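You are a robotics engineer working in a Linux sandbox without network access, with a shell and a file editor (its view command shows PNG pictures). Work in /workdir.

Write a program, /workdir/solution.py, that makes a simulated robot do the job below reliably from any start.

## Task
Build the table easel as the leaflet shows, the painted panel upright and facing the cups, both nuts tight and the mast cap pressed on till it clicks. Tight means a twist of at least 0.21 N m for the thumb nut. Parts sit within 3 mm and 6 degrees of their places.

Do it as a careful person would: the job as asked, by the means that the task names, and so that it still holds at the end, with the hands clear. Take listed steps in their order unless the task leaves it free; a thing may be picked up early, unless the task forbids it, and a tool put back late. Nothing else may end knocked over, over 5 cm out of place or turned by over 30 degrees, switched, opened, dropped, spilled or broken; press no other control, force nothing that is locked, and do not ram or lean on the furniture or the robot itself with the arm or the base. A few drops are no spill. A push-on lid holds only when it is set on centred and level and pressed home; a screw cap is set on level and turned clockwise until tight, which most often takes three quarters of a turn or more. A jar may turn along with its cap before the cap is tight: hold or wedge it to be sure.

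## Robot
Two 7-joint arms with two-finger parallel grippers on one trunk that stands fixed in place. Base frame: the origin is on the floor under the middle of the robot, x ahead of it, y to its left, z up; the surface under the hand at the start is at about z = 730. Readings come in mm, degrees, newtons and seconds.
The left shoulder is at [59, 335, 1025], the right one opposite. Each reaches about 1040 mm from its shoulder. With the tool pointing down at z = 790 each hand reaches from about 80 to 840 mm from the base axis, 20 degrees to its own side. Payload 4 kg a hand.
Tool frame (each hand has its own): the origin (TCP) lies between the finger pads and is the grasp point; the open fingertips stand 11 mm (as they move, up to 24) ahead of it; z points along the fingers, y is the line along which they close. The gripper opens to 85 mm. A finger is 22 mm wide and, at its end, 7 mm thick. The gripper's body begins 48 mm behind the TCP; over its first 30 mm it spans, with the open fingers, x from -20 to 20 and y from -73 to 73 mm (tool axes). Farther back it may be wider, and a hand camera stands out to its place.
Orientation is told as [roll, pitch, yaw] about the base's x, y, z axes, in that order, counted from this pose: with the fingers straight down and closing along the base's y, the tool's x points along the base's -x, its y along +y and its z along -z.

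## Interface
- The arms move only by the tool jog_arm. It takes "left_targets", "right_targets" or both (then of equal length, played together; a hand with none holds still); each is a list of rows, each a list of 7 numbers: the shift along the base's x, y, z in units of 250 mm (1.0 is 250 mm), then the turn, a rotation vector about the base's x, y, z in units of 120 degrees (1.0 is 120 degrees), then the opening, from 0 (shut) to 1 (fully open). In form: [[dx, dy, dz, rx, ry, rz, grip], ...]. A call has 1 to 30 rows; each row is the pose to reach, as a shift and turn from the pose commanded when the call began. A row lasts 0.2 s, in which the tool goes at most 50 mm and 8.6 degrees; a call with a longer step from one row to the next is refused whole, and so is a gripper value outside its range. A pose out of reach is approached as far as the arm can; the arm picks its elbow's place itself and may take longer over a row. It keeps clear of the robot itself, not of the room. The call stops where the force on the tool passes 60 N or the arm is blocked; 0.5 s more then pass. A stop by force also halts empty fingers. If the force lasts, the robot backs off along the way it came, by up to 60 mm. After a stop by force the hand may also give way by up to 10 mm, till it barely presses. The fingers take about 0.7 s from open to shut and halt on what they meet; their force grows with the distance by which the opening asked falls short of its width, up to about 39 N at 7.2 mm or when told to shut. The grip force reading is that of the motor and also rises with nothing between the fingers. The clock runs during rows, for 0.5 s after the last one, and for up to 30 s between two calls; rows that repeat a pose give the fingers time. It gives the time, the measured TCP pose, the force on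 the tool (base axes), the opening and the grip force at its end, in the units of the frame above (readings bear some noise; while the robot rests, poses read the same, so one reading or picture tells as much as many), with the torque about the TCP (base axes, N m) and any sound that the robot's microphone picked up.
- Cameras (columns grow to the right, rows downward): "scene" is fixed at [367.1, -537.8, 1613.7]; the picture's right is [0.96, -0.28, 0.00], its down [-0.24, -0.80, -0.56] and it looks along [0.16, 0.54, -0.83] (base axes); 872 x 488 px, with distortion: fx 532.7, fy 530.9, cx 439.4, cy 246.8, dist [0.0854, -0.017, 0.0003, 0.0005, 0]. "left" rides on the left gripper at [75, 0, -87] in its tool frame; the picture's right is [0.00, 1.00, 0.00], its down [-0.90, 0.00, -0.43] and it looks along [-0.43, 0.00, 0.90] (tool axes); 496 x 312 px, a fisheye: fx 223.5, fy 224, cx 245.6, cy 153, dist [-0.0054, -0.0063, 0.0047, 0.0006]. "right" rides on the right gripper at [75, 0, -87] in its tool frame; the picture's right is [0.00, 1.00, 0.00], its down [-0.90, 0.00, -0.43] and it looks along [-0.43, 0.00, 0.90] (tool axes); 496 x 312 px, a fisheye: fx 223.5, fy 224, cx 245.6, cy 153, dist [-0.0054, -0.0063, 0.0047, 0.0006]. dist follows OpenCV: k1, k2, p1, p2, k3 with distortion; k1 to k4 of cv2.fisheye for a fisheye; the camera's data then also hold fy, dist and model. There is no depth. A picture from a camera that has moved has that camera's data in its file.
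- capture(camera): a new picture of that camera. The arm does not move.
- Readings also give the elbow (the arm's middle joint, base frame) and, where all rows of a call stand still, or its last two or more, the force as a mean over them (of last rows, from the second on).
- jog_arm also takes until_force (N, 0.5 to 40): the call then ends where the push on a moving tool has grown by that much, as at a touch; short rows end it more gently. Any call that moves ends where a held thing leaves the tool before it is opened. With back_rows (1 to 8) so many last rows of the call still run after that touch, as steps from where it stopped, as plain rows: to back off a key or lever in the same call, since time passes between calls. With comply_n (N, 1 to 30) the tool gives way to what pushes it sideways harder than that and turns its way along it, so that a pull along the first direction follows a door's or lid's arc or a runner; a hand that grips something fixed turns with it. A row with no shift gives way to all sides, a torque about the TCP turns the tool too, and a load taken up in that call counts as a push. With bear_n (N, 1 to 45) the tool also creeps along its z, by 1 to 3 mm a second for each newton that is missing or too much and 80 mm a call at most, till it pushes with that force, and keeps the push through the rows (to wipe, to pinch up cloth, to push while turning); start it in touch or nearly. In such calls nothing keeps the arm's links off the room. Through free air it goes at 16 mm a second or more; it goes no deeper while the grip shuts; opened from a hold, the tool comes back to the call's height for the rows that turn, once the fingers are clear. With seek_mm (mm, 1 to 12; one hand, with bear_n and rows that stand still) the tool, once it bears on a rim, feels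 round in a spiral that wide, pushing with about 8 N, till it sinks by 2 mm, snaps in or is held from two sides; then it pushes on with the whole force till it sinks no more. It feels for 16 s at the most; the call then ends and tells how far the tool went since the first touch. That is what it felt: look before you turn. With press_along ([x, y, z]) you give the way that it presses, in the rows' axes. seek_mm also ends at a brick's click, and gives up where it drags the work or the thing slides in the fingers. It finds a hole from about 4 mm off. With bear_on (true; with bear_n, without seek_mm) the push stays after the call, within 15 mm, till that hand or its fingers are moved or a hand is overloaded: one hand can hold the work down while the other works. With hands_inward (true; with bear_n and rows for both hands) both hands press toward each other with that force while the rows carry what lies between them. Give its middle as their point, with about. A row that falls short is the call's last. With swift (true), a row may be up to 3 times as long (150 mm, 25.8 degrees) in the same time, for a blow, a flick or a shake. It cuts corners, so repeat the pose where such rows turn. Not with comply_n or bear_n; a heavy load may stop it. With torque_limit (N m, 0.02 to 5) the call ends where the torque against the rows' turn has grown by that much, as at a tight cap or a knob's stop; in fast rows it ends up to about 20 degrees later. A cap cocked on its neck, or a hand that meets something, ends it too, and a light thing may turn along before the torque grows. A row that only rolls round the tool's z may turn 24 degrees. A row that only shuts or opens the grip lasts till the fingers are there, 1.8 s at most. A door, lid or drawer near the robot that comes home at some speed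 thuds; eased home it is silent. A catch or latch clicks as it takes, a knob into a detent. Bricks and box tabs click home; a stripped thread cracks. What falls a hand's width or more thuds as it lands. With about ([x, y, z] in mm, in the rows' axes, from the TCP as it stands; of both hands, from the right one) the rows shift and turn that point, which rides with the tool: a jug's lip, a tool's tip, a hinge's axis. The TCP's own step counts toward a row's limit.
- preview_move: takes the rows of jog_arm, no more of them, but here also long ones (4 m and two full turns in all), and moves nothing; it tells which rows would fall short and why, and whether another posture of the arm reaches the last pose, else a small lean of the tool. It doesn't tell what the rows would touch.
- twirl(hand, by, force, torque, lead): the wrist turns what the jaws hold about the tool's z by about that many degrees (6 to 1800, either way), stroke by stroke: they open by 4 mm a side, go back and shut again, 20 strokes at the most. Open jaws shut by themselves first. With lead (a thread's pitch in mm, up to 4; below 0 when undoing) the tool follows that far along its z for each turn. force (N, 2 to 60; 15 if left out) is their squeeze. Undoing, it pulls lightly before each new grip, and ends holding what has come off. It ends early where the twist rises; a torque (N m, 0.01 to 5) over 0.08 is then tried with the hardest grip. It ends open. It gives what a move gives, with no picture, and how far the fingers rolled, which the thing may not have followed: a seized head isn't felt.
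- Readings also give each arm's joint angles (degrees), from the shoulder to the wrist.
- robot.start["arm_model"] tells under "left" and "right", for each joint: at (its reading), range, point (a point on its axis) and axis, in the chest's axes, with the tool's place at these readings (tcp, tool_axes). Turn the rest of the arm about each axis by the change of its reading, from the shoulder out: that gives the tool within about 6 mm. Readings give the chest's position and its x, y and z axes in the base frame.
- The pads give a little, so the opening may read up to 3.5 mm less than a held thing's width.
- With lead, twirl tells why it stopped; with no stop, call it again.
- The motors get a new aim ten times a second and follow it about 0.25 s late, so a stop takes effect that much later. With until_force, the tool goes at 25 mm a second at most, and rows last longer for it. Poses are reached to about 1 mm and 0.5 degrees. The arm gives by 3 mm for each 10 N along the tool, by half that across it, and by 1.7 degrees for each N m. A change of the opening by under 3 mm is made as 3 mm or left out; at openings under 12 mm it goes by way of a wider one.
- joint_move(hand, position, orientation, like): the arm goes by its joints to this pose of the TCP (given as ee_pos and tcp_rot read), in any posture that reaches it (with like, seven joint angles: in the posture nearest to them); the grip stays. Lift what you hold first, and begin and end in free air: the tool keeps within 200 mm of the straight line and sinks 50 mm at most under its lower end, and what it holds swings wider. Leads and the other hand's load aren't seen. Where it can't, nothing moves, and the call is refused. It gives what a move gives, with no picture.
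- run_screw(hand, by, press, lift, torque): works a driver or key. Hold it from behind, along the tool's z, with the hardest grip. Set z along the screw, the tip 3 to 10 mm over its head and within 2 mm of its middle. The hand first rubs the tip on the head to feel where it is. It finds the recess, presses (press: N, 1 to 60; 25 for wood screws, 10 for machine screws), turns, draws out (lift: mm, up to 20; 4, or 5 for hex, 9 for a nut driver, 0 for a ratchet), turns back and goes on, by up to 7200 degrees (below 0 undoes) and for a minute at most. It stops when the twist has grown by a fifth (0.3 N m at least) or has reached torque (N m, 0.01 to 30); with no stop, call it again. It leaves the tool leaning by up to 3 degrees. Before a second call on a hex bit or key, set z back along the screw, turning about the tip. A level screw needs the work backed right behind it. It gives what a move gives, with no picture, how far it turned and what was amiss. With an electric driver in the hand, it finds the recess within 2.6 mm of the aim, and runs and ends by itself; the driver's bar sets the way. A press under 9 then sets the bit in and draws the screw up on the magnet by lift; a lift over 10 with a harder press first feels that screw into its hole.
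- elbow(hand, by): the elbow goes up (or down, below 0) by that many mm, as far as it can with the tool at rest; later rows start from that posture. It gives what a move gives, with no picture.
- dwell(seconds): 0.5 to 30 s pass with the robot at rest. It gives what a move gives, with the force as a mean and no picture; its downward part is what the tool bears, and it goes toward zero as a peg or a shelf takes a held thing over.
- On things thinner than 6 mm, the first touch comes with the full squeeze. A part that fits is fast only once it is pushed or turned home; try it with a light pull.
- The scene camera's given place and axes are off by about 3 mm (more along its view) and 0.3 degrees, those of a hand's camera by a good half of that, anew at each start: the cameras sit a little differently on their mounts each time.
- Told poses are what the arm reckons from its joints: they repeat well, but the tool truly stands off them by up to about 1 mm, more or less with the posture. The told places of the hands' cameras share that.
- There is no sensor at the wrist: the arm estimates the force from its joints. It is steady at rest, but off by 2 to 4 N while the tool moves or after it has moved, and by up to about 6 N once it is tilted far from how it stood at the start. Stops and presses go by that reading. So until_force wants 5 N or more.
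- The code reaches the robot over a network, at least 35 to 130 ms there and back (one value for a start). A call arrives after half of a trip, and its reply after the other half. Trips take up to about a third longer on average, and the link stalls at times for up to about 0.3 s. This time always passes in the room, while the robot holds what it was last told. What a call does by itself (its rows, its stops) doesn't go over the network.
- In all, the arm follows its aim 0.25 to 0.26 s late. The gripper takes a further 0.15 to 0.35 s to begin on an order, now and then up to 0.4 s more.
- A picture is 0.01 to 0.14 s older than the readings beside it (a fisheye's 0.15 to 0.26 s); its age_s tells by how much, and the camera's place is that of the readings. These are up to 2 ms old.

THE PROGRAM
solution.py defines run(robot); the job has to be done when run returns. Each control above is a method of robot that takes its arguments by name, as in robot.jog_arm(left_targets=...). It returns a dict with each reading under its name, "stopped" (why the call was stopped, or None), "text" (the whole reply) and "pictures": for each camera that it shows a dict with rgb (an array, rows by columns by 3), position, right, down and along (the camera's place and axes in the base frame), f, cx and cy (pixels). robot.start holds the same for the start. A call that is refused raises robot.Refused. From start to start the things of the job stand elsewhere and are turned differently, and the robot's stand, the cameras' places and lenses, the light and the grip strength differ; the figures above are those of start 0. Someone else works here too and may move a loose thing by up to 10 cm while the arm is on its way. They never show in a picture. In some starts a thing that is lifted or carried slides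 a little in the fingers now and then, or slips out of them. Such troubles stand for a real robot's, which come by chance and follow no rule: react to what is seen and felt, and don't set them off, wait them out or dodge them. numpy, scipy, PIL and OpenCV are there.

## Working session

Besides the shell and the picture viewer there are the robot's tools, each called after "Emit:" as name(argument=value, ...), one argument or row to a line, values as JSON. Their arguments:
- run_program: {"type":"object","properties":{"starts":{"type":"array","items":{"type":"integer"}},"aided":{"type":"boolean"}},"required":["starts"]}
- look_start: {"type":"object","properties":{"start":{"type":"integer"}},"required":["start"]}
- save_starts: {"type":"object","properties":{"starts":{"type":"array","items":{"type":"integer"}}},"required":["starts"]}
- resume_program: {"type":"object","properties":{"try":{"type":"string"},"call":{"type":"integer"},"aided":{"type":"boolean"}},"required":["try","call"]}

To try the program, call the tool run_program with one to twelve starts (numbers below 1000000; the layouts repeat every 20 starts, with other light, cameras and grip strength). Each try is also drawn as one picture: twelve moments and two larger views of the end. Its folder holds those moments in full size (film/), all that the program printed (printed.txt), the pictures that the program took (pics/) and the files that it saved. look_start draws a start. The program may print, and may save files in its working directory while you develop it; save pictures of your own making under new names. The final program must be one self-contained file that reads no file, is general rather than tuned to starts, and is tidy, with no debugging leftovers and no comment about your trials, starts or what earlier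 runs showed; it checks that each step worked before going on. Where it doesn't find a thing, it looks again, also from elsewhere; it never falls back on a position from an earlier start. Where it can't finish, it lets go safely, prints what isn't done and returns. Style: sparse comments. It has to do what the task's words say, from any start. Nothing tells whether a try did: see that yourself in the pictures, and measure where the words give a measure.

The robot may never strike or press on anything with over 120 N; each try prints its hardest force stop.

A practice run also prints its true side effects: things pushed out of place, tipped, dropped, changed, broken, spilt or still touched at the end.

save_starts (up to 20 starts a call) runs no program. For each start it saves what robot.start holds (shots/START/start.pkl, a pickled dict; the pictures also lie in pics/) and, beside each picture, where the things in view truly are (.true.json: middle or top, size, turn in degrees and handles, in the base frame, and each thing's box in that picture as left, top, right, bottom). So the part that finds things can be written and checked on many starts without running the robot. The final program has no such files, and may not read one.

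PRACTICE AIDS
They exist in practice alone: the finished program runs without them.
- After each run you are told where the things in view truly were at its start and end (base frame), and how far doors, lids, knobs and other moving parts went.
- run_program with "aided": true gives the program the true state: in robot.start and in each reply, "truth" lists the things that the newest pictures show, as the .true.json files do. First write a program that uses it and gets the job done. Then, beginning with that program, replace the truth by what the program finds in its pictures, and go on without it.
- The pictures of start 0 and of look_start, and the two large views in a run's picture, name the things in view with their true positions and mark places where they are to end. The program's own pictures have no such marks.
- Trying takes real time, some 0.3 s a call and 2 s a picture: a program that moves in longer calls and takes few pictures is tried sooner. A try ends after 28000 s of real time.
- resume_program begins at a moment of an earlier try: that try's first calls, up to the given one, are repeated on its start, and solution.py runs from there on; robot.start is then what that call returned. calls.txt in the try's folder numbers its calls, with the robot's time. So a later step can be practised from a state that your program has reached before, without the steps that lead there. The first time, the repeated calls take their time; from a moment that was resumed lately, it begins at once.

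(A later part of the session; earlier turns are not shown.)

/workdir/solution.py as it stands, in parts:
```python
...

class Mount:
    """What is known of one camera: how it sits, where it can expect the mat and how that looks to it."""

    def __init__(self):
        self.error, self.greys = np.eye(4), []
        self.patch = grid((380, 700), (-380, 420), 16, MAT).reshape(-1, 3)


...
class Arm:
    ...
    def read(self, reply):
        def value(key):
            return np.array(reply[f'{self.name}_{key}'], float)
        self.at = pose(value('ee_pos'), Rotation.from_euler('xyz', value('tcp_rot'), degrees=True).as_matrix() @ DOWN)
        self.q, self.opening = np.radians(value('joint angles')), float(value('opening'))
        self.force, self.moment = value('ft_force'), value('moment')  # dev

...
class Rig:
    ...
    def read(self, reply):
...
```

```bash
cd /workdir; grep -v 'travel\|slip?\|miss\|grip\|unwound' runs/053_start126/log.txt | sed 's/  */ /g' | cut -c1-130 | sed -n '12,56p'
```

```text
322 pegs #[46] peg m0.00 e[36.3 -1.3 25.1] t90/82 peg m0.28 e[ 1.8 -1.4 0.3] t90/93 [-0.61 -0.08 0.79] [1.033750171243131, 0.92255
330 again #[47] peg m0.00 e[35.8 -0.4 25. ] t90/82 0.0
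338 again #[48] peg m0.02 e[36.4 -0.7 25. ] t90/82 0.0
peg (0.68, 0.51, 524, -34, 774, 97, True)
343 recover #[49, 50] peg m0.57 e[ 1.6 -0.1 -0.7] t98/82
== ('peg', -1) t=343.3 cpu=10 mem=128
356 inspect #[51, 52] peg m0.49 e[ 1.9 0.3 -0.7] t98/82
plan ('peg', -1) right w15.2 [ 0. 0. -12.] c14.4 (z[ 0.1 0. -1. ] x[-1. -0.1 -0.1] s507) (z[ 0.3 -0.5 -0.8] x[-1. -0.1 -0.2] s606)
366 take #[53] peg m0.69 e[ 1.8 0.2 -0.7] t98/82 [-0.1 -0.1 -0. -0. 0.1 -0.2]
373 sight #[55] peg m0.76 e[ 1.9 -0.1 0.3] t90/89 upright m0.64 e[ 0.6 -0.6 0.2] t0/0 hold [-0.3 -0.1 -0.2 -0. -0.1 -0.2] site [ 1
375 sight #[56] peg m0.71 e[ 1.6 -0.2 0.5] t90/89 upright m0.67 e[ 0.6 -0.5 0. ] t0/0 hold [-0. -0. -0.1 0.1 -0.1 0.2] site [ 0.1 
379 probe #[57] peg m0.61 e[ 2. -0.9 0.5] t90/90 upright m0.49 e[ 0.6 -0.5 0. ] t0/0 False depth 11.0/11.0 yield -0.5 [-0.2 0.2 0.
382 probe #[58] peg m0.67 e[ 1.6 -0.5 0.5] t90/90 upright m0.39 e[-1.4 -0.5 0. ] t0/2 False depth 30.6/31.0 yield -0.5 [-1.2 -0.4 
 shoved 13.5 False (1.1646565795840593, 0.26129450271061333) [-4.6 0.4 0.3]
391 done #[59] peg m0.57 e[ 1.9 -0.4 1.2] t90/90 [0.9 0.1 0.1 0. 0. 0.3]
plan ('ledge', 0) left w50 [-7. 0. 10.] c7.7 (z[ 0. 0.1 -1. ] x[0. 1. 0.1] s455) (z[-0. 0.1 -1. ] x[-0. 1. 0.1] s605) [64 64]
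402 take #[60] ledge m0.76 e[ 0.2 -0.5 -0.1] t0/0 [ 0.3 -0.7 0. -0.2 0.1 -0.1]
411 sight #[62] ledge m0.54 e[ 0.5 0.6 -0.3] t15/15 upright m0.00 e[ 0.2 0.4 -0.1] t0/0 upright m0.68 e[-0.8 0.3 -0. ] t0/0 hold [
413 sight #[63] ledge m0.57 e[ 0.4 -0.1 -0.7] t15/15 upright m0.00 e[-0. 0.1 -0. ] t0/0 upright m0.61 e[-0.5 -0. 0. ] t0/0 hold [-
 landed True 0.7 0.8 [-0.7 1.2 -1. ] [-0.04 -0.25 0. ]
 peck 0.0 0.1 sunk 3.0 [-1.5 0.8 0.1] [-0.16 -0.24 0.08]
 peck 0.6 0.3 sunk 5.1 [-0.6 1.1 1. ] [-0.1 -0.18 -0.14]
 drawn 3.7 [-1.4 0.7 -1.6] [ 0.04 -0.22 -0.15]
433 angled #[64] ledge m0.65 e[-0.2 0.4 -0.3] t4/4 False [12.08 12.84] [-0.8 0.3 -0.4] [-0.06 -0.24 0.01]
 home False left -1.1 off [ 1. -0.2 45. ] [-1. 0.9 -0.5] [-0.13 -0.32 0.02]
446 pegs #[65] peg m0.58 e[2.1 0.7 1.4] t90/90 peg m0.42 e[2.4 1.1 0.4] t90/93 [-0.78 -0.15 0.61] [-0.05360587979071384, 0.8381909
 home False left -0.5 off [ 0.7 -0.7 -0. ] [-0.6 1.4 0.6] [-0.34 -0.19 0.14]
461 done #[66] ledge m0.62 e[0.4 0.4 0.6] t0/1 [-0.4 -1.5 -0.2 -0.2 0.1 -0.2]
474 review #[67, 68] base m0.74 upright m0.57 e[0.6 0.1 0. ] t0/0 upright m0.62 e[ 1.1 -0.1 0.1] t0/0 peg m0.00 e[ 3.6 -0.1 1.1] t
END 476.7 []
```

```bash
cd /workdir && head -3 trial_chaos.py > trial.py && cat trial.py && cat build.sh && rm -rf tmp/src_053 && cp -r src tmp/src_053 && wc src/*.py
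```

```text
G=globals(); G['G']=G; exec(open('/workdir/devrun.py').read(), G)
n=_START.get(round(robot.start['left_ee_pos'][0],1))
log('start',n)
#!/bin/bash
# build.sh [final]: joins src/*.py; 'final' strips the lines marked '# dev'
cd /workdir
if [ "$1" = final ]; then cat src/*.py | grep -v '# dev$' | cat -s > tmp/s.py; python - <<'P'
import re
s=''.join(l for f in sorted(__import__('glob').glob('/workdir/src/*.py')) for l in open(f) if not l.rstrip().endswith('# dev'))
open('/workdir/solution.py','w').write(re.sub(r'\n{4,}','\n\n\n',s))
P
else cat src/*.py > solution.py; fi
python -m py_compile solution.py && wc -l solution.py
   107    383   2745 src/a_geom.py
   188   1315   9253 src/b_shape.py
    71    552   3734 src/c_parts.py
   268   1786  13092 src/d_view.py
   356   2671  19216 src/e_find.py
   190   1276   9826 src/f_arm.py
   201   1500  10612 src/g_plan.py
   393   2551  21561 src/h_rig.py
  1082   7100  59048 src/i_job.py
  2856  19134 149087 total
```

```bash
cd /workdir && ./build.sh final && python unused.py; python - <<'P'
s=open('/workdir/solution.py').read()
i=s.index('class Mount') if 'class Mount' in s else 0
print(s[:16500])
P
```

```text
2752 solution.py
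never used run
never used __len__
never used __getitem__
attrs set()
undefined set()
longest 148
"""Builds the table easel with two arms and their hand cameras. Units: mm, degrees, newtons."""
import contextlib
import functools
import itertools

import cv2
import numpy as np
from scipy.spatial.transform import Rotation

cv2.setNumThreads(1)

X, Y, Z = np.eye(3)
DOWN = np.diag([-1., 1., -1.])
TABLE, MAT = 730., 742.


class Failed(Exception):
    pass


# ---------------------------------------------------------------- rigid motions

def norm(v):
    return np.sqrt(np.sum(np.square(v), axis=-1))


def unit(v):
    v = np.asarray(v, float)
    return v / (norm(v)[..., None] + 1e-12)


def cross(a, b):
    return a[..., [1, 2, 0]] * b[..., [2, 0, 1]] - a[..., [2, 0, 1]] * b[..., [1, 2, 0]]


def rot(vector):
    return cv2.Rodrigues(np.radians(np.asarray(vector, float)))[0]


def rotvec(R):
    return Rotation.from_matrix(R).as_rotvec(degrees=True)


def angle(a, b):
    return np.degrees(np.arccos(np.clip(unit(a) @ unit(b), -1, 1)))


def swing(a, b):
    """The shortest turn that takes direction a to direction b."""
    axis = cross(unit(a), unit(b))
    if norm(axis) < 1e-6:
        axis = cross(unit(a), X if abs(unit(a)[0]) < .9 else Y)
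    return rot(unit(axis) * angle(a, b))


def pose(p=(0, 0, 0), R=np.eye(3)):
    T = np.eye(4)
    T[:3, :3], T[:3, 3] = R, p
    return T


def squared(T):
    u, _, vt = np.linalg.svd(T[:3, :3])
    return pose(T[:3, 3], u @ vt)


def inv(T):
    return pose(-T[:3, :3].T @ T[:3, 3], T[:3, :3].T)


def place(T, points):
    return np.asarray(points, float) @ T[:3, :3].T + T[:3, 3]


def shifted(T, d):
    return pose(T[:3, 3] + d, T[:3, :3])


def turned(T, vector, about=None):
    R = rot(vector)
    about = T[:3, 3] if about is None else about
    return pose(about + R @ (T[:3, 3] - about), R @ T[:3, :3])


def gap(A, B):
    """Distance and angle between two poses."""
    cosine = (np.sum(A[:3, :3] * B[:3, :3]) - 1) / 2
    return norm(A[:3, 3] - B[:3, 3]), np.degrees(np.arccos(np.clip(cosine, -1, 1)))


def grid(xs, ys, step, z):
    x, y = np.meshgrid(np.arange(*xs, step), np.arange(*ys, step), indexing='ij')
    return np.stack([x, y, np.full(x.shape, z)], -1)


def between(A, B, mm=48., degrees=8.2):
    """Evenly spaced poses after A up to B."""
    d, r = B[:3, 3] - A[:3, 3], rotvec(B[:3, :3] @ A[:3, :3].T)
    n = int(max(1, np.ceil(norm(d) / mm), np.ceil(norm(r) / degrees)))
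    return [pose(A[:3, 3] + d * i / n, rot(r * i / n) @ A[:3, :3]) for i in range(1, n + 1)]


def chain(poses, *limits):
    return [T for pair in zip(poses, poses[1:]) for T in between(*pair, *limits)]


# ---------------------------------------------------------------- solids and shapes

def box(x, y, z, T=np.eye(4)):
    """A block from three ranges; a single number stands for plus and minus it."""
    lo, hi = np.array([(-a, a) if np.isscalar(a) else a for a in (x, y, z)], float).T
    return T @ pose((lo + hi) / 2), (hi - lo) / 2, False


def rod(radius, start, end, at=(0, 0, 0), axis=Z):
    middle = np.array(at, float) + axis * (start + end) / 2
    return pose(middle, swing(Z, axis)), np.array([radius, radius, (end - start) / 2]), True


class Solids:
    """Blocks and rods, for distances and lines of sight."""

    def __init__(self, T, half, is_round):
        self.T = np.reshape(T, (-1, 4, 4))
        self.half = np.reshape(half, (-1, 3))
        self.round = np.array(is_round, bool)

    @staticmethod
    def of(items):
        return Solids(*[[item[k] for item in items] for k in range(3)])

    @staticmethod
    def join(groups):
        groups = [Solids.of([])] + list(groups)
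        return Solids(*[np.concatenate([getattr(g, k) for g in groups]) for k in ('T', 'half', 'round')])

    def __len__(self):
        return len(self.round)

    def __getitem__(self, chosen):
        return Solids(self.T[chosen], self.half[chosen], self.round[chosen])

    def moved(self, T):
        return Solids(T @ self.T, self.half, self.round)

    def local(self, points):
        R, t = self.T[:, :3, :3], self.T[:, :3, 3]
        flat = points @ R.transpose(1, 2, 0).reshape(3, -1) - np.einsum('mi,mij->jm', t, R).ravel()
        return flat.reshape(len(points), 3, len(self)).transpose(1, 0, 2)

    def distance(self, points):
        """Signed distance of each point (rows) from each solid (columns)."""
        x, y, z = np.abs(self.local(points))
        a = np.where(self.round, np.sqrt(x * x + y * y), x) - self.half[:, 0]
        b = np.where(self.round, -1e3, y - self.half[:, 1])
        c = z - self.half[:, 2]
        outside = np.sqrt(np.maximum(a, 0) ** 2 + np.maximum(b, 0) ** 2 + np.maximum(c, 0) ** 2)
        return outside + np.minimum(np.maximum(np.maximum(a, b), c), 0)

    def spans(self, eye, points):
        """Where the lines from the eye (0) to the points (1) enter and leave each solid."""
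        o = self.local(eye[None])
        d = self.local(points) - o + 1e-9
        h = self.half.T[:, None]
        a, b = (-h - o) / d, (h - o) / d
        enter, leave = np.minimum(a, b).max(0), np.maximum(a, b).min(0)
        k = self.round
        if k.any():
            (ox, oy), (dx, dy) = o[:2, :, k], d[:2, :, k]
            square = dx * dx + dy * dy
            middle = -(ox * dx + oy * dy) / square
            width = np.sqrt(np.maximum(middle ** 2 - (ox * ox + oy * oy - self.half[k, 0] ** 2) / square, 0))
            enter[:, k], leave[:, k] = np.maximum(enter[:, k], middle - width), np.minimum(leave[:, k], middle + width)
        return np.maximum(enter, 0), np.minimum(leave, 1)


def ticks(half, step):
    n = max(1, int(round(2 * half / step)))
    return ((np.arange(n) + .5) / n * 2 - 1) * half


def circle(n):
    a = (np.arange(n) + .5) * 2 * np.pi / n
    return np.stack([np.cos(a), np.sin(a), 0 * a], 1)


def edges_of(item, step):
    """For each edge: rows of a point and the normals of the two faces that meet there."""
    T, h, is_round = item
    if is_round:
        edges = [[(r * h[0] + Z * side * h[2], r, Z * side) for r in circle(max(10, int(6.3 * h[0] / step)))] for side in (-1, 1)]
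    else:
        edges = [[((a * i + b * j) * h + c * t, a * i, b * j) for t in ticks(h @ c, min(step * max(1, h @ c / 50), h @ c * .7))]
                 for (a, b, c), i, j in itertools.product(((X, Y, Z), (Y, Z, X), (Z, X, Y)), (-1, 1), (-1, 1))]
    return [np.array(rows) @ T[:3, :3].T + np.outer(X, T[:3, 3]) for rows in edges]


def faces_of(item, step):
    """Rows of a point on the surface and its normal."""
    T, h, is_round = item
    rows = []
    if is_round:
        rows += [(r * h[0] + Z * t, r) for r in circle(max(6, int(6.3 * h[0] / step))) for t in ticks(h[2], step)]
        for radius in ticks(h[0] / 2, step * .7) + h[0] / 2:
            rows += [(r * radius + Z * h[2] * s, Z * s) for r in circle(max(3, int(6.3 * radius / step))) for s in (-1, 1)]
    else:
        for (a, b, c), s in itertools.product(((X, Y, Z), (Y, Z, X), (Z, X, Y)), (-1, 1)):
            rows += [(a * u + b * v + c * h * s, c * s) for u in ticks(h @ a, step) for v in ticks(h @ b, step)]
    rows = np.array(rows) @ T[:3, :3].T
    rows[:, 0] += T[:3, 3]
    return rows


class Shape:
    """A rigid part: solids less cuts, perhaps with a dome (height of its centre, radius) or printed edges.

    Its real edges are rounded off or lie off by about `rough` mm.
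    """

    def __init__(self, colour, solids, cuts=(), dome=None, prints=(), step=3., rough=.15):
        self.colour, self.dome, self.step, self.rough = colour, dome, step, rough
        self.solids, self.cuts = Solids.of(solids), Solids.of(cuts)
        edges = [edge for item in [*solids, *cuts] for edge in edges_of(item, step)]
        numbers, edges = np.repeat(np.arange(len(edges)), [len(edge) for edge in edges]), np.concatenate(edges)
        p, a, b = edges.transpose(1, 0, 2)
        signs = np.array([(-1, -1), (-1, 1), (1, -1), (1, 1)])
        filled = np.stack([self.holds(p + .1 * (i * a + j * b)) for i, j in signs], 1)
        corner = signs[filled.argmax(1)]
        edges[:, 1:] *= -corner[..., None]
        keep = filled.sum(1) == 1
        if dome:
            keep &= p[:, 2] < dome[0] / 2
        self.edges, self.numbers, self.prints = edges[keep], numbers[keep], np.reshape(prints, (-1, 3, 3))
        area = np.sum(self.solids.half * np.roll(self.solids.half, 1, 1)) * 8
        faces = np.concatenate([faces_of(item, max(3., np.sqrt(area / 250))) for item in solids])
        self.faces = faces[self.holds(faces[:, 0] - .1 * faces[:, 1]) & ~self.holds(faces[:, 0] + .1 * faces[:, 1])]
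        self.hull = np.concatenate([edge[:, 0] for item in solids for edge in edges_of(item, 3.)])
        if dome:
            n = unit(np.vstack([circle(12) + Z * k for k in (0, .6, 2)]))
            self.faces = np.concatenate([self.faces, np.stack([n * dome[1] + Z * dome[0], n], 1)])
            self.hull = np.vstack([self.hull, n * dome[1] + Z * dome[0], Z * sum(dome)])
        self.bulk = Solids.of([*solids, rod(dome[1], dome[0], sum(dome) - 1)]) if dome else self.solids
        self.middle = (self.hull.min(0) + self.hull.max(0)) / 2
        self.radius = norm(self.hull - self.middle).max()

    def holds(self, points):
        return (self.solids.distance(points) < 0).any(1) & ~(self.cuts.distance(points) < 0).any(1)

    def hides(self, eye, points):
        enter, leave = self.solids.spans(eye, points)
        length = np.maximum(leave - enter, 0)
        if len(self.cuts):
            a, b = self.cuts.spans(eye, points)
            length -= np.maximum(np.minimum(leave[..., None], b[:, None]) - np.maximum(enter[..., None], a[:, None]), 0).sum(2)
        hidden = length.max(1) * norm(points - eye) > .6
        if self.dome:
            to, sight = Z * self.dome[0] - eye, unit(points - eye)
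            hidden |= (norm(cross(sight, to)) < self.dome[1] - .5) & (norm(points - eye) > sight @ to)
        return hidden

    def outline(self, eye):
        """Visible edge points, the directions across the edges as the eye sees them, which are rims, and the edges' numbers."""
        p, a, b = self.edges.transpose(1, 0, 2)
        sight = unit(eye - p)
        fa, fb = np.sum(a * sight, 1), np.sum(b * sight, 1)
        keep = (np.maximum(fa, fb) > .15) & (fa * fa + fb * fb > .1)
        points, across = [p[keep]], [unit(a * fb[:, None] - b * fa[:, None])[keep] * np.sign(fb - fa)[keep, None]]
        rims, numbers = np.minimum(fa, fb)[keep] < 0, self.numbers[keep]
        p, a, b = self.prints.transpose(1, 0, 2)
        sight = unit(eye - p)
        keep = np.sum(a * sight, 1) > .15
        points.append(p[keep])
        across.append(unit(cross(sight, cross(a, b)))[keep])
        rods = self.solids[self.solids.round]
        for T, h in zip(rods.T, rods.half):
            e = place(inv(T), eye)
            if np.hypot(*e[:2]) > max(1.5 * h[0], .3 * abs(e[2])):
                for s in (-1, 1):
                    phi = np.arctan2(e[1], e[0]) + s * np.arccos(h[0] / np.hypot(*e[:2]))
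                    n, t = np.array([np.cos(phi), np.sin(phi), 0]), ticks(h[2], self.step)
                    points.append(place(T, n * h[0] + np.outer(t, Z)))
                    across.append(np.tile(T[:3, :3] @ n, (len(t), 1)))
        if self.dome:
            n = circle(max(14, int(2.3 * self.dome[1]))) @ swing(Z, eye - Z * self.dome[0]).T
            n = n[n[:, 2] > -.35]
            points.append(n * self.dome[1] + Z * self.dome[0])
            across.append(n)
        numbers = np.concatenate([numbers] + [np.full(len(p), self.numbers.max() + k) for k, p in enumerate(points) if k])
        points, across = np.concatenate(points), np.concatenate(across)
        rims = np.r_[rims, np.ones(len(points) - len(rims), bool)]
        seen = ~self.hides(eye, points + across * .3 * rims[:, None])
        return points[seen], across[seen], rims[seen], numbers[seen]


# ---------------------------------------------------------------- the kit

POST = 90.
SIDES = (-1, 1)

WHEEL = circle(48)[:, [2, 0, 1]]

SHAPES = {
    'base': Shape('wood', [box((-110, 40), 120, (-26, 0))],
                  [box(7.3, (s * POST - 7.3, s * POST + 7.3), (-21, 0)) for s in SIDES]
                  + [rod(20, -8, 0, (-80, s * 36, 0)) for s in SIDES]),
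    'upright': Shape('wood', [box(7, 7, (-20, 0)), box(10, 10, (0, 146)), rod(3.5, 146, 184)],
                     [rod(4.1, -10, 10, (0, 0, 32), X)]),
    'peg': Shape('brown', [rod(7.6, -13.4, -.5), rod(3.8, -.5, 26.2)], dome=(26.2, 3.8), step=2., rough=.5),
    'ledge': Shape('wood', [box((-32, 18), 114, (0, 20)), box((-32, -24), 64, (20, 30))],
                   [box((-24, -19), 64, (10, 20))]
                   + [box(10.5, (s * POST - 10.5, s * POST + 10.5), (0, 20)) for s in SIDES]
                   + [box((-32, -10.5), (s * POST - 8.6, s * POST + 8.6), (0, 4)) for s in SIDES]),
    'rail': Shape('wood', [box(13, 110, (0, 22))],
                  [box(4.5, 8, (0, 22)), rod(4.1, -13, -4.5, (0, 0, 13), X), rod(4.1, 4.5, 13, (0, 0, 13), X)]
                  + [rod(4.5, 0, 22, (0, s * POST, 0)) for s in SIDES]),
    'washer': Shape('slate', [rod(11, 0, 4)], [rod(4.5, 0, 4)], step=2., rough=.25),
    'nut': Shape('brass', [rod(7, 0, 4), rod(13.55, 4, 14)], [rod(3.9, 0, 14)], step=2., rough=.3),
    'mast': Shape('wood', [box(4.2, 7.7, (-21, 0)), box(7, 11, (0, 56)), rod(4, 56, 65)],
                  [rod(4.1, -4.2, 4.2, (0, 0, -9), X)], step=2.),
    'panel': Shape('white', [box(2, 60, (0, 150))], prints=[(n * r + [-2, 0, 75], -X, n) for r in (32, 50) for n in WHEEL]),
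    'clamp': Shape('wood', [box((-38, 14), 20, (0, 12)), box((-38, -30), 20, (-11, 0))], [box(7.5, 11.5, (0, 12))], step=2.),
    'cap': Shape('brown', [rod(10.4, 0, 11.3)], [rod(4.2, 0, 8)], dome=(11.3, 10.6), step=2., rough=.4),
    'cup': Shape('white', [rod(19, 0, 34)], [rod(16, 3, 34)], rough=.25),
    'block': Shape('wood', [box(15, 13, (0, 10.5))], step=2.),
    'mat': Shape('grey', [box(165, 430, (-12, 0))], step=2.),
    'leaflet': Shape('white', [box(1, 222, (0, 295))]),
    'bar': Shape('wood', [box(18, 4, (0, 8))]),
    'cradle': Shape('wood', [box(4, 7.5, (0, 11))]),
    'feet': Shape('wood', [box((x - 4, x + 4), (y - 6, y + 6), (0, 24)) for x in (-7, 7) for y in (-50, 50)]),
}


def rolled(first, axis, angles):
    return [rot(axis * a) @ first for a in angles]


LEVEL, LYING = np.eye(3), rot(Y * 90)
# How each kind may lie (apart from its heading): as a rule, and after a fall. Then the headings that look alike.
RESTS = {
    'mat': ([LEVEL], [], 180),
    'base': ([LEVEL], [], 360),
    'leaflet': ([rot(Y * 30)], [], 360),
    'panel': ([rot(Y * -4)], [LYING], 360),
    'upright': ([LYING], [rot(X * 90) @ LYING], 360),
    'mast': ([LYING], [rot(X * 90) @ LYING], 360),
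    'peg': ([LYING], [LEVEL], 360),
    'ledge': (rolled(LEVEL, Y, (0, 15, -15)), rolled(LEVEL, Y, (90, 180, 270)), 360),
    'rail': (rolled(LEVEL, Y, (0, 35, 90, -35)), [], 180),
    'clamp': (rolled(LEVEL, Y, (0, 15)), rolled(LEVEL, X, (90, 180, 270)) + rolled(LEVEL, Y, (90, 270)), 360),
    'block': ([LEVEL], [], 180),
    'washer': ([LEVEL], [], 360),
    'nut': (rolled(LEVEL, Y, (0, 45, 90)), rolled(LEVEL, Y, (160, 180)), 360),
    'cap': (rolled(LEVEL, Y, (0, 35, 100)), rolled(LEVEL, Y, (180,)), 360),
    'cup': (rolled(LEVEL, Y, (0, 25, 80)), rolled(LEVEL, Y, (180,)), 360),
}


def usual_rest(kind):
    return rot(Y * 11.5) if kind == 'clamp' else RESTS[kind][0][0]


ROUND = ('peg', 'washer', 'nut', 'cap', 'cup')
KIT = {'panel': 1, 'ledge': 1, 'upright': 2, 'rail': 1, 'mast': 1, 'clamp': 1, 'peg': 3, 'cap': 1, 'nut': 2, 'washer': 2, 'cup': 2}


# ---------------------------------------------------------------- the gripper

EYE = np.array([75., 0, -87])


def tip(width):
    """How far the fingertips stand ahead of the tool's origin."""
    return 24.5 - 57 * (1 - np.sqrt(1 - ((width / 2 - 5) / 57) ** 2))


def fingers(width):
    w, t = width / 2, tip(width)
    items = [box(20, 42, (-100, -48))]
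    for s in SIDES:
        mirror = pose(R=rot(Z * (90 - 90 * s)))
        items += [box(11, (w, w + 7), (t - 37.5, t), mirror), box(7, (w + 7, w + 13), (t - 45, t - 7), mirror),
                  box(14, (w + 5, w + 31), (t - 62, t - 38), mirror), box(20, (10, w + 12), (-80, t - 42), mirror),
                  box(14, (w + 10, max(66, w + 33)), (-90, t - 50), mirror)]
    return Solids.of(items)


def finger_marks(width):
    """Points on the open fingertips' outlines, and the directions across them."""
    y, t, rows = width / 2 - .5, tip(width) - 1.25, []
    for s in 
```

```bash
cd /workdir && grep -v '# dev$' src/f_arm.py
```

```text
# ---------------------------------------------------------------- an arm's reach and bulk

WRIST, REACH, STANDOFF = 309.5, 732., 55.


def beads(start, end, radius):
    n = int(np.ceil(norm(np.subtract(end, start)) / radius)) + 1
    return np.column_stack([np.linspace(start, end, n), np.full(n, radius)])


def packed(x, y, z):
    """Rows of centre and radius: balls that fill a block, and points on its corners."""
    T, half, _ = box(x, y, z)
    r = half.min()
    centres = itertools.product(*[np.linspace(r - h, h - r, int(np.ceil((h - r) * 1.4 / r)) + 1) for h in half])
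    corners = np.array(list(itertools.product(SIDES, repeat=3))) * half
    return np.vstack([[(*c, r) for c in centres], np.c_[corners, np.zeros(8)]]) + np.r_[T[:3, 3], 0]


@functools.lru_cache(None)
def hand_balls(width):
    """The gripper, its camera and the wrist as balls, each as large as it has to be kept clear."""
    w, t = width / 2, tip(width)
    pad = packed(10.5, (w, w + 7), (t - 37.5, t - .7))
    links = np.vstack([packed(7, (w + 6, w + 13), (t - 45, t - 7)), packed(14, (w + 5, w + 30), (t - 57, t - 42)),
                       *[beads((x, w + 26, t - 48), (x, 62, -78), 8) for x in (-5, 5)],
                       *[beads((x, w + 7, t - 47), (x, 13, -80), 6) for x in (-13.5, 13.5)]]) + [0, 0, 0, .7]
    finger = np.vstack([pad, links])
    body = np.vstack([packed(20, 42, (-100, -50)), packed((-56, -28), 20, (-122, -84)), packed((66, 100), 16, (-118, -84)),
                      packed((38, 78), 48, (-176, -136)), beads((0, 0, -125), (0, 0, -290), 47), [(0, 0, -WRIST, 62)]])
    return np.vstack([finger, finger * [1, -1, 1, 1], body + [0, 0, 0, 3]])


def load_balls(thing, hold):
    points = np.vstack([spread(thing.shape.hull, 120), spread(thing.shape.faces[:, 0], 120)])
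    return np.c_[place(hold, points), np.zeros(len(points))]


class Room:
    """What must not be touched."""

    def __init__(self, things, extra=()):
        self.groups = [t.shape.bulk.moved(t.T) for t in things] + list(extra)
        self.bounds = []
        for g in self.groups:
            size = np.einsum('mij,mj->mi', np.abs(g.T[:, :3, :3]), g.half)
            self.bounds.append([(g.T[:, :3, 3] - size).min(0), (g.T[:, :3, 3] + size).max(0)])
        self.bounds = np.reshape(self.bounds, (-1, 2, 3))

    def touches(self, points, radii):
        low, high = points - radii[:, None], points + radii[:, None]
        if low[:, 2].min() < TABLE:
            return True
        for i in np.flatnonzero((self.bounds[:, 0] < high.max(0)).all(1) & (self.bounds[:, 1] > low.min(0)).all(1)):
            near = ((high > self.bounds[i, 0]) & (low < self.bounds[i, 1])).all(1)
            if near.any() and (self.groups[i].distance(points[near]) < radii[near, None]).any():
                return True
        return False

    def admits(self, balls, poses, margins=0.):
        poses, margins = np.array(poses), np.broadcast_to(margins, len(poses))
        for k in range(0, len(poses), 6):
            T = poses[k:k + 6]
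            points = balls[:, :3] @ T[:, :3, :3].transpose(0, 2, 1) + T[:, None, :3, 3]
            if self.touches(points.reshape(-1, 3), (balls[:, 3] + margins[k:k + 6, None]).ravel()):
                return False
        return True


def backed(T, distance=STANDOFF):
    return shifted(T, -T[:3, 2] * distance)


def glide(A, B, spin=0):
    """Poses after A up to B. The tool swings the short way and rolls `spin` whole turns more than it has to."""
    lean = rotvec(swing(A[:3, 2], B[:3, 2]))
    x = B[:3, 0] @ rot(lean) @ A[:3, :3]
    roll = np.degrees(np.arctan2(x[1], x[0])) + 360 * spin
    d = B[:3, 3] - A[:3, 3]
    n = int(max(1, np.ceil(norm(d) / 45), np.ceil(np.hypot(norm(lean), roll) / 8.2)))
    return [pose(A[:3, 3] + d * k, rot(lean * k) @ A[:3, :3] @ rot(Z * roll * k)) for k in np.arange(1, n + 1) / n]


class Arm:
    def __init__(self, start, name):
        self.name, self.side = name, 1 if name == 'left' else -1
        model, chest = start['arm_model'][name], pose(start['chest position'], np.transpose(start['chest axes']))
        self.zero, (self.low, self.high) = np.radians(model['at']), np.radians(np.transpose(model['range']))
        self.points, self.axes = place(chest, model['point']), unit(np.array(model['axis']) @ chest[:3, :3].T)
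        self.tool = squared(chest @ pose(model['tcp'], np.transpose(model['tool_axes'])))
        self.shoulder = place(chest, [59, 335 * self.side, 0])
        self.mount = Mount()
        self.thing = self.plan = self.hold = self.seat = self.source = self.glimpse = None
        self.read(start)
        self.lenses = [inv(self.at) @ camera_pose(start['pictures'][name])]
        self.aim, self.grip, self.trail = self.at, 85., [self.at]
        self.rest = pose([460, 510 * self.side, 1100], rot(Z * 60 * self.side) @ DOWN)
        self.home = self.follow(np.radians([-35, 20, -30, 95, 10, 70, 120]), [self.rest] * 4)[-1]

    def read(self, reply):
        def value(key):
            return np.array(reply[f'{self.name}_{key}'], float)
        self.at = pose(value('ee_pos'), Rotation.from_euler('xyz', value('tcp_rot'), degrees=True).as_matrix() @ DOWN)
        self.q, self.opening = np.radians(value('joint angles')), float(value('opening'))

    def forward(self, q):
        R, t, points, axes = np.eye(3), np.zeros(3), np.zeros((7, 3)), np.zeros((7, 3))
        for i, turn in enumerate(self.axes * (q - self.zero)[:, None]):
            points[i], axes[i] = R @ self.points[i] + t, R @ self.axes[i]
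            R = R @ cv2.Rodrigues(turn)[0]
            t = points[i] - R @ self.points[i]
        return pose(t, R) @ self.tool, points, axes

    def follow(self, q, poses):
        """The postures in which the arm takes the poses, as far as it can."""
        postures = []
        T, points, axes = self.forward(q)
        for goal in poses:
            for _ in range(12):
                miss = np.r_[(goal[:3, 3] - T[:3, 3]) / 1000, cv2.Rodrigues(goal[:3, :3] @ T[:3, :3].T)[0].ravel()]
                if norm(miss[:3]) < .002 and norm(miss[3:]) < .006:
                    break
                J = np.hstack([cross(axes, T[:3, 3] - points) / 1000, axes]).T
                step = J.T @ np.linalg.solve(J @ J.T + 1e-4 * np.eye(6), miss)
                q = q + step * min(1, .4 / np.abs(step).max())
                T, points, axes = self.forward(q)
            else:
                break
            if self.slack(q) < 1 or points[3, 1] * self.side < 0 or points[3, 0] < 0:
                break
            postures.append(q)
        return postures

    def slack(self, q):
        return np.degrees(np.minimum(q - self.low, self.high - q).min())

    def at_ease(self, q):
        """Whether a posture at the resting pose is near the usual one."""
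        return q is not None and np.abs(q - self.home)[3:6].max() < .45 and abs(q[2] - self.home[2]) < .9

    def stretch(self, T):
        return norm(T[..., :3, 3] - WRIST * T[..., :3, 2] - self.shoulder)

    def within_reach(self, T, far=REACH - 15, near=280.):
        """The pose, shifted on the level till the wrist is neither too far from the shoulder nor too near."""
        out = T[:3, 3] - WRIST * T[:3, 2] - self.shoulder
        level = np.clip(norm(out[:2]), *np.sqrt(np.maximum(np.square([near, far]) - out[2] ** 2, 0)))
        return shifted(T, unit(out * [1, 1, 0]) * (level - norm(out[:2])))

    def bulk(self):
        points = self.forward(self.q)[1]
        wrist = place(self.at, -Z * WRIST)
        links = [(self.shoulder, points[3], 80), (points[3], wrist, 80), (wrist, place(self.at, Z * 40), 125)]
        return Solids.of([rod(r, 0, norm(b - a), a, unit(b - a)) for a, b, r in links])

    def takes(self, q, poses, room):
        """The last posture, if the arm can follow the poses with its forearm clear."""
        postures = self.follow(q, poses)
        if len(postures) == len(poses) and self.slack(postures[-1]) > 4:
            balls = np.vstack([beads(self.forward(p)[1][3], place(T, -Z * WRIST), 60) for p, T in zip(postures[::-2], poses[::-2])])
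            if not room.touches(balls[:, :3], balls[:, 3]):
                return postures[-1]

    def route(self, q, A, B, balls, room, then=()):
        """A clear way from A to B over whatever stands between, and the last posture once it has gone on through `then`."""
        onward = chain([B, *then])
        ends = self.stretch(A), self.stretch(B)
        for out, spin in itertools.product((0, 70), (0, min(SIDES, key=lambda s: len(glide(A, B, s))))):
            blind, (C, D) = 0, (backed(T, out) for T in (A, B))
            for rise in (0, 40, 90, 150, 220, 290):
                c, d = (shifted(T, Z * max(0, min(C[2, 3], D[2, 3]) + rise - T[2, 3])) for T in (C, D))
                up, down = ([T for P, Q in zip(leg, leg[1:]) if gap(P, Q)[0] for T in between(P, Q, 45)] for leg in ((A, C, c), (d, D, B)))
                path = up + up[-1:] + glide(c, d, spin) + [d] * bool(down) + down
                path = [self.within_reach(T, max(REACH - 15, *ends), min(300, *ends)) for T in path]
                path = chain([A, *path], 49.5, 8.5)
                fine = np.array(chain([A, *path], 16, 4.2))
                away = np.min([norm(fine[:, :3, 3] - T[:3, 3]) + 80 * norm(norm(fine[:, :3, :3] - T[:3, :3])) for T in (A, B)], 0)
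                if room.admits(balls, fine, np.minimum(away / 4, 11)):
                    end = self.takes(q, path, room)
                    if end is not None and onward:
                        end = self.takes(end, onward, room)
                    if end is not None:
                        return path, end
                    blind += 1
                    if blind > 1:
                        break
        return None, None
```

```bash
cd /workdir && ./build.sh && cat trial.py && grep -n '# dev$' src/i_job.py | tail -8 | cut -c1-200
```

```text
2856 solution.py
G=globals(); G['G']=G; exec(open('/workdir/devrun.py').read(), G)
n=_START.get(round(robot.start['left_ee_pos'][0],1))
log('start',n)
1065:    def one(T): return '(z%s x%s s%.0f)' % (T[:3, 2].round(1), T[:3, 0].round(1), way.arm.stretch(T))  # dev
1066:    return ' '.join([way.arm.name, 'w%g' % way.grip.width, str(way.grip.spot), 'c%.1f' % way.grip.cost, one(start @ way.taken), one(final @ way.given), str(np.round(way.gapes))])  # dev
1067:# dev
1068:# dev
1069:SKIP = ()  # dev
1071:    exec(open('/workdir/trial.py').read(), globals(), dict(robot=robot))  # dev
1076:        log('EXC', __import__('traceback').format_exc())  # dev
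1080:    log('END', builder.reply['t'], builder.faults)  # dev
```

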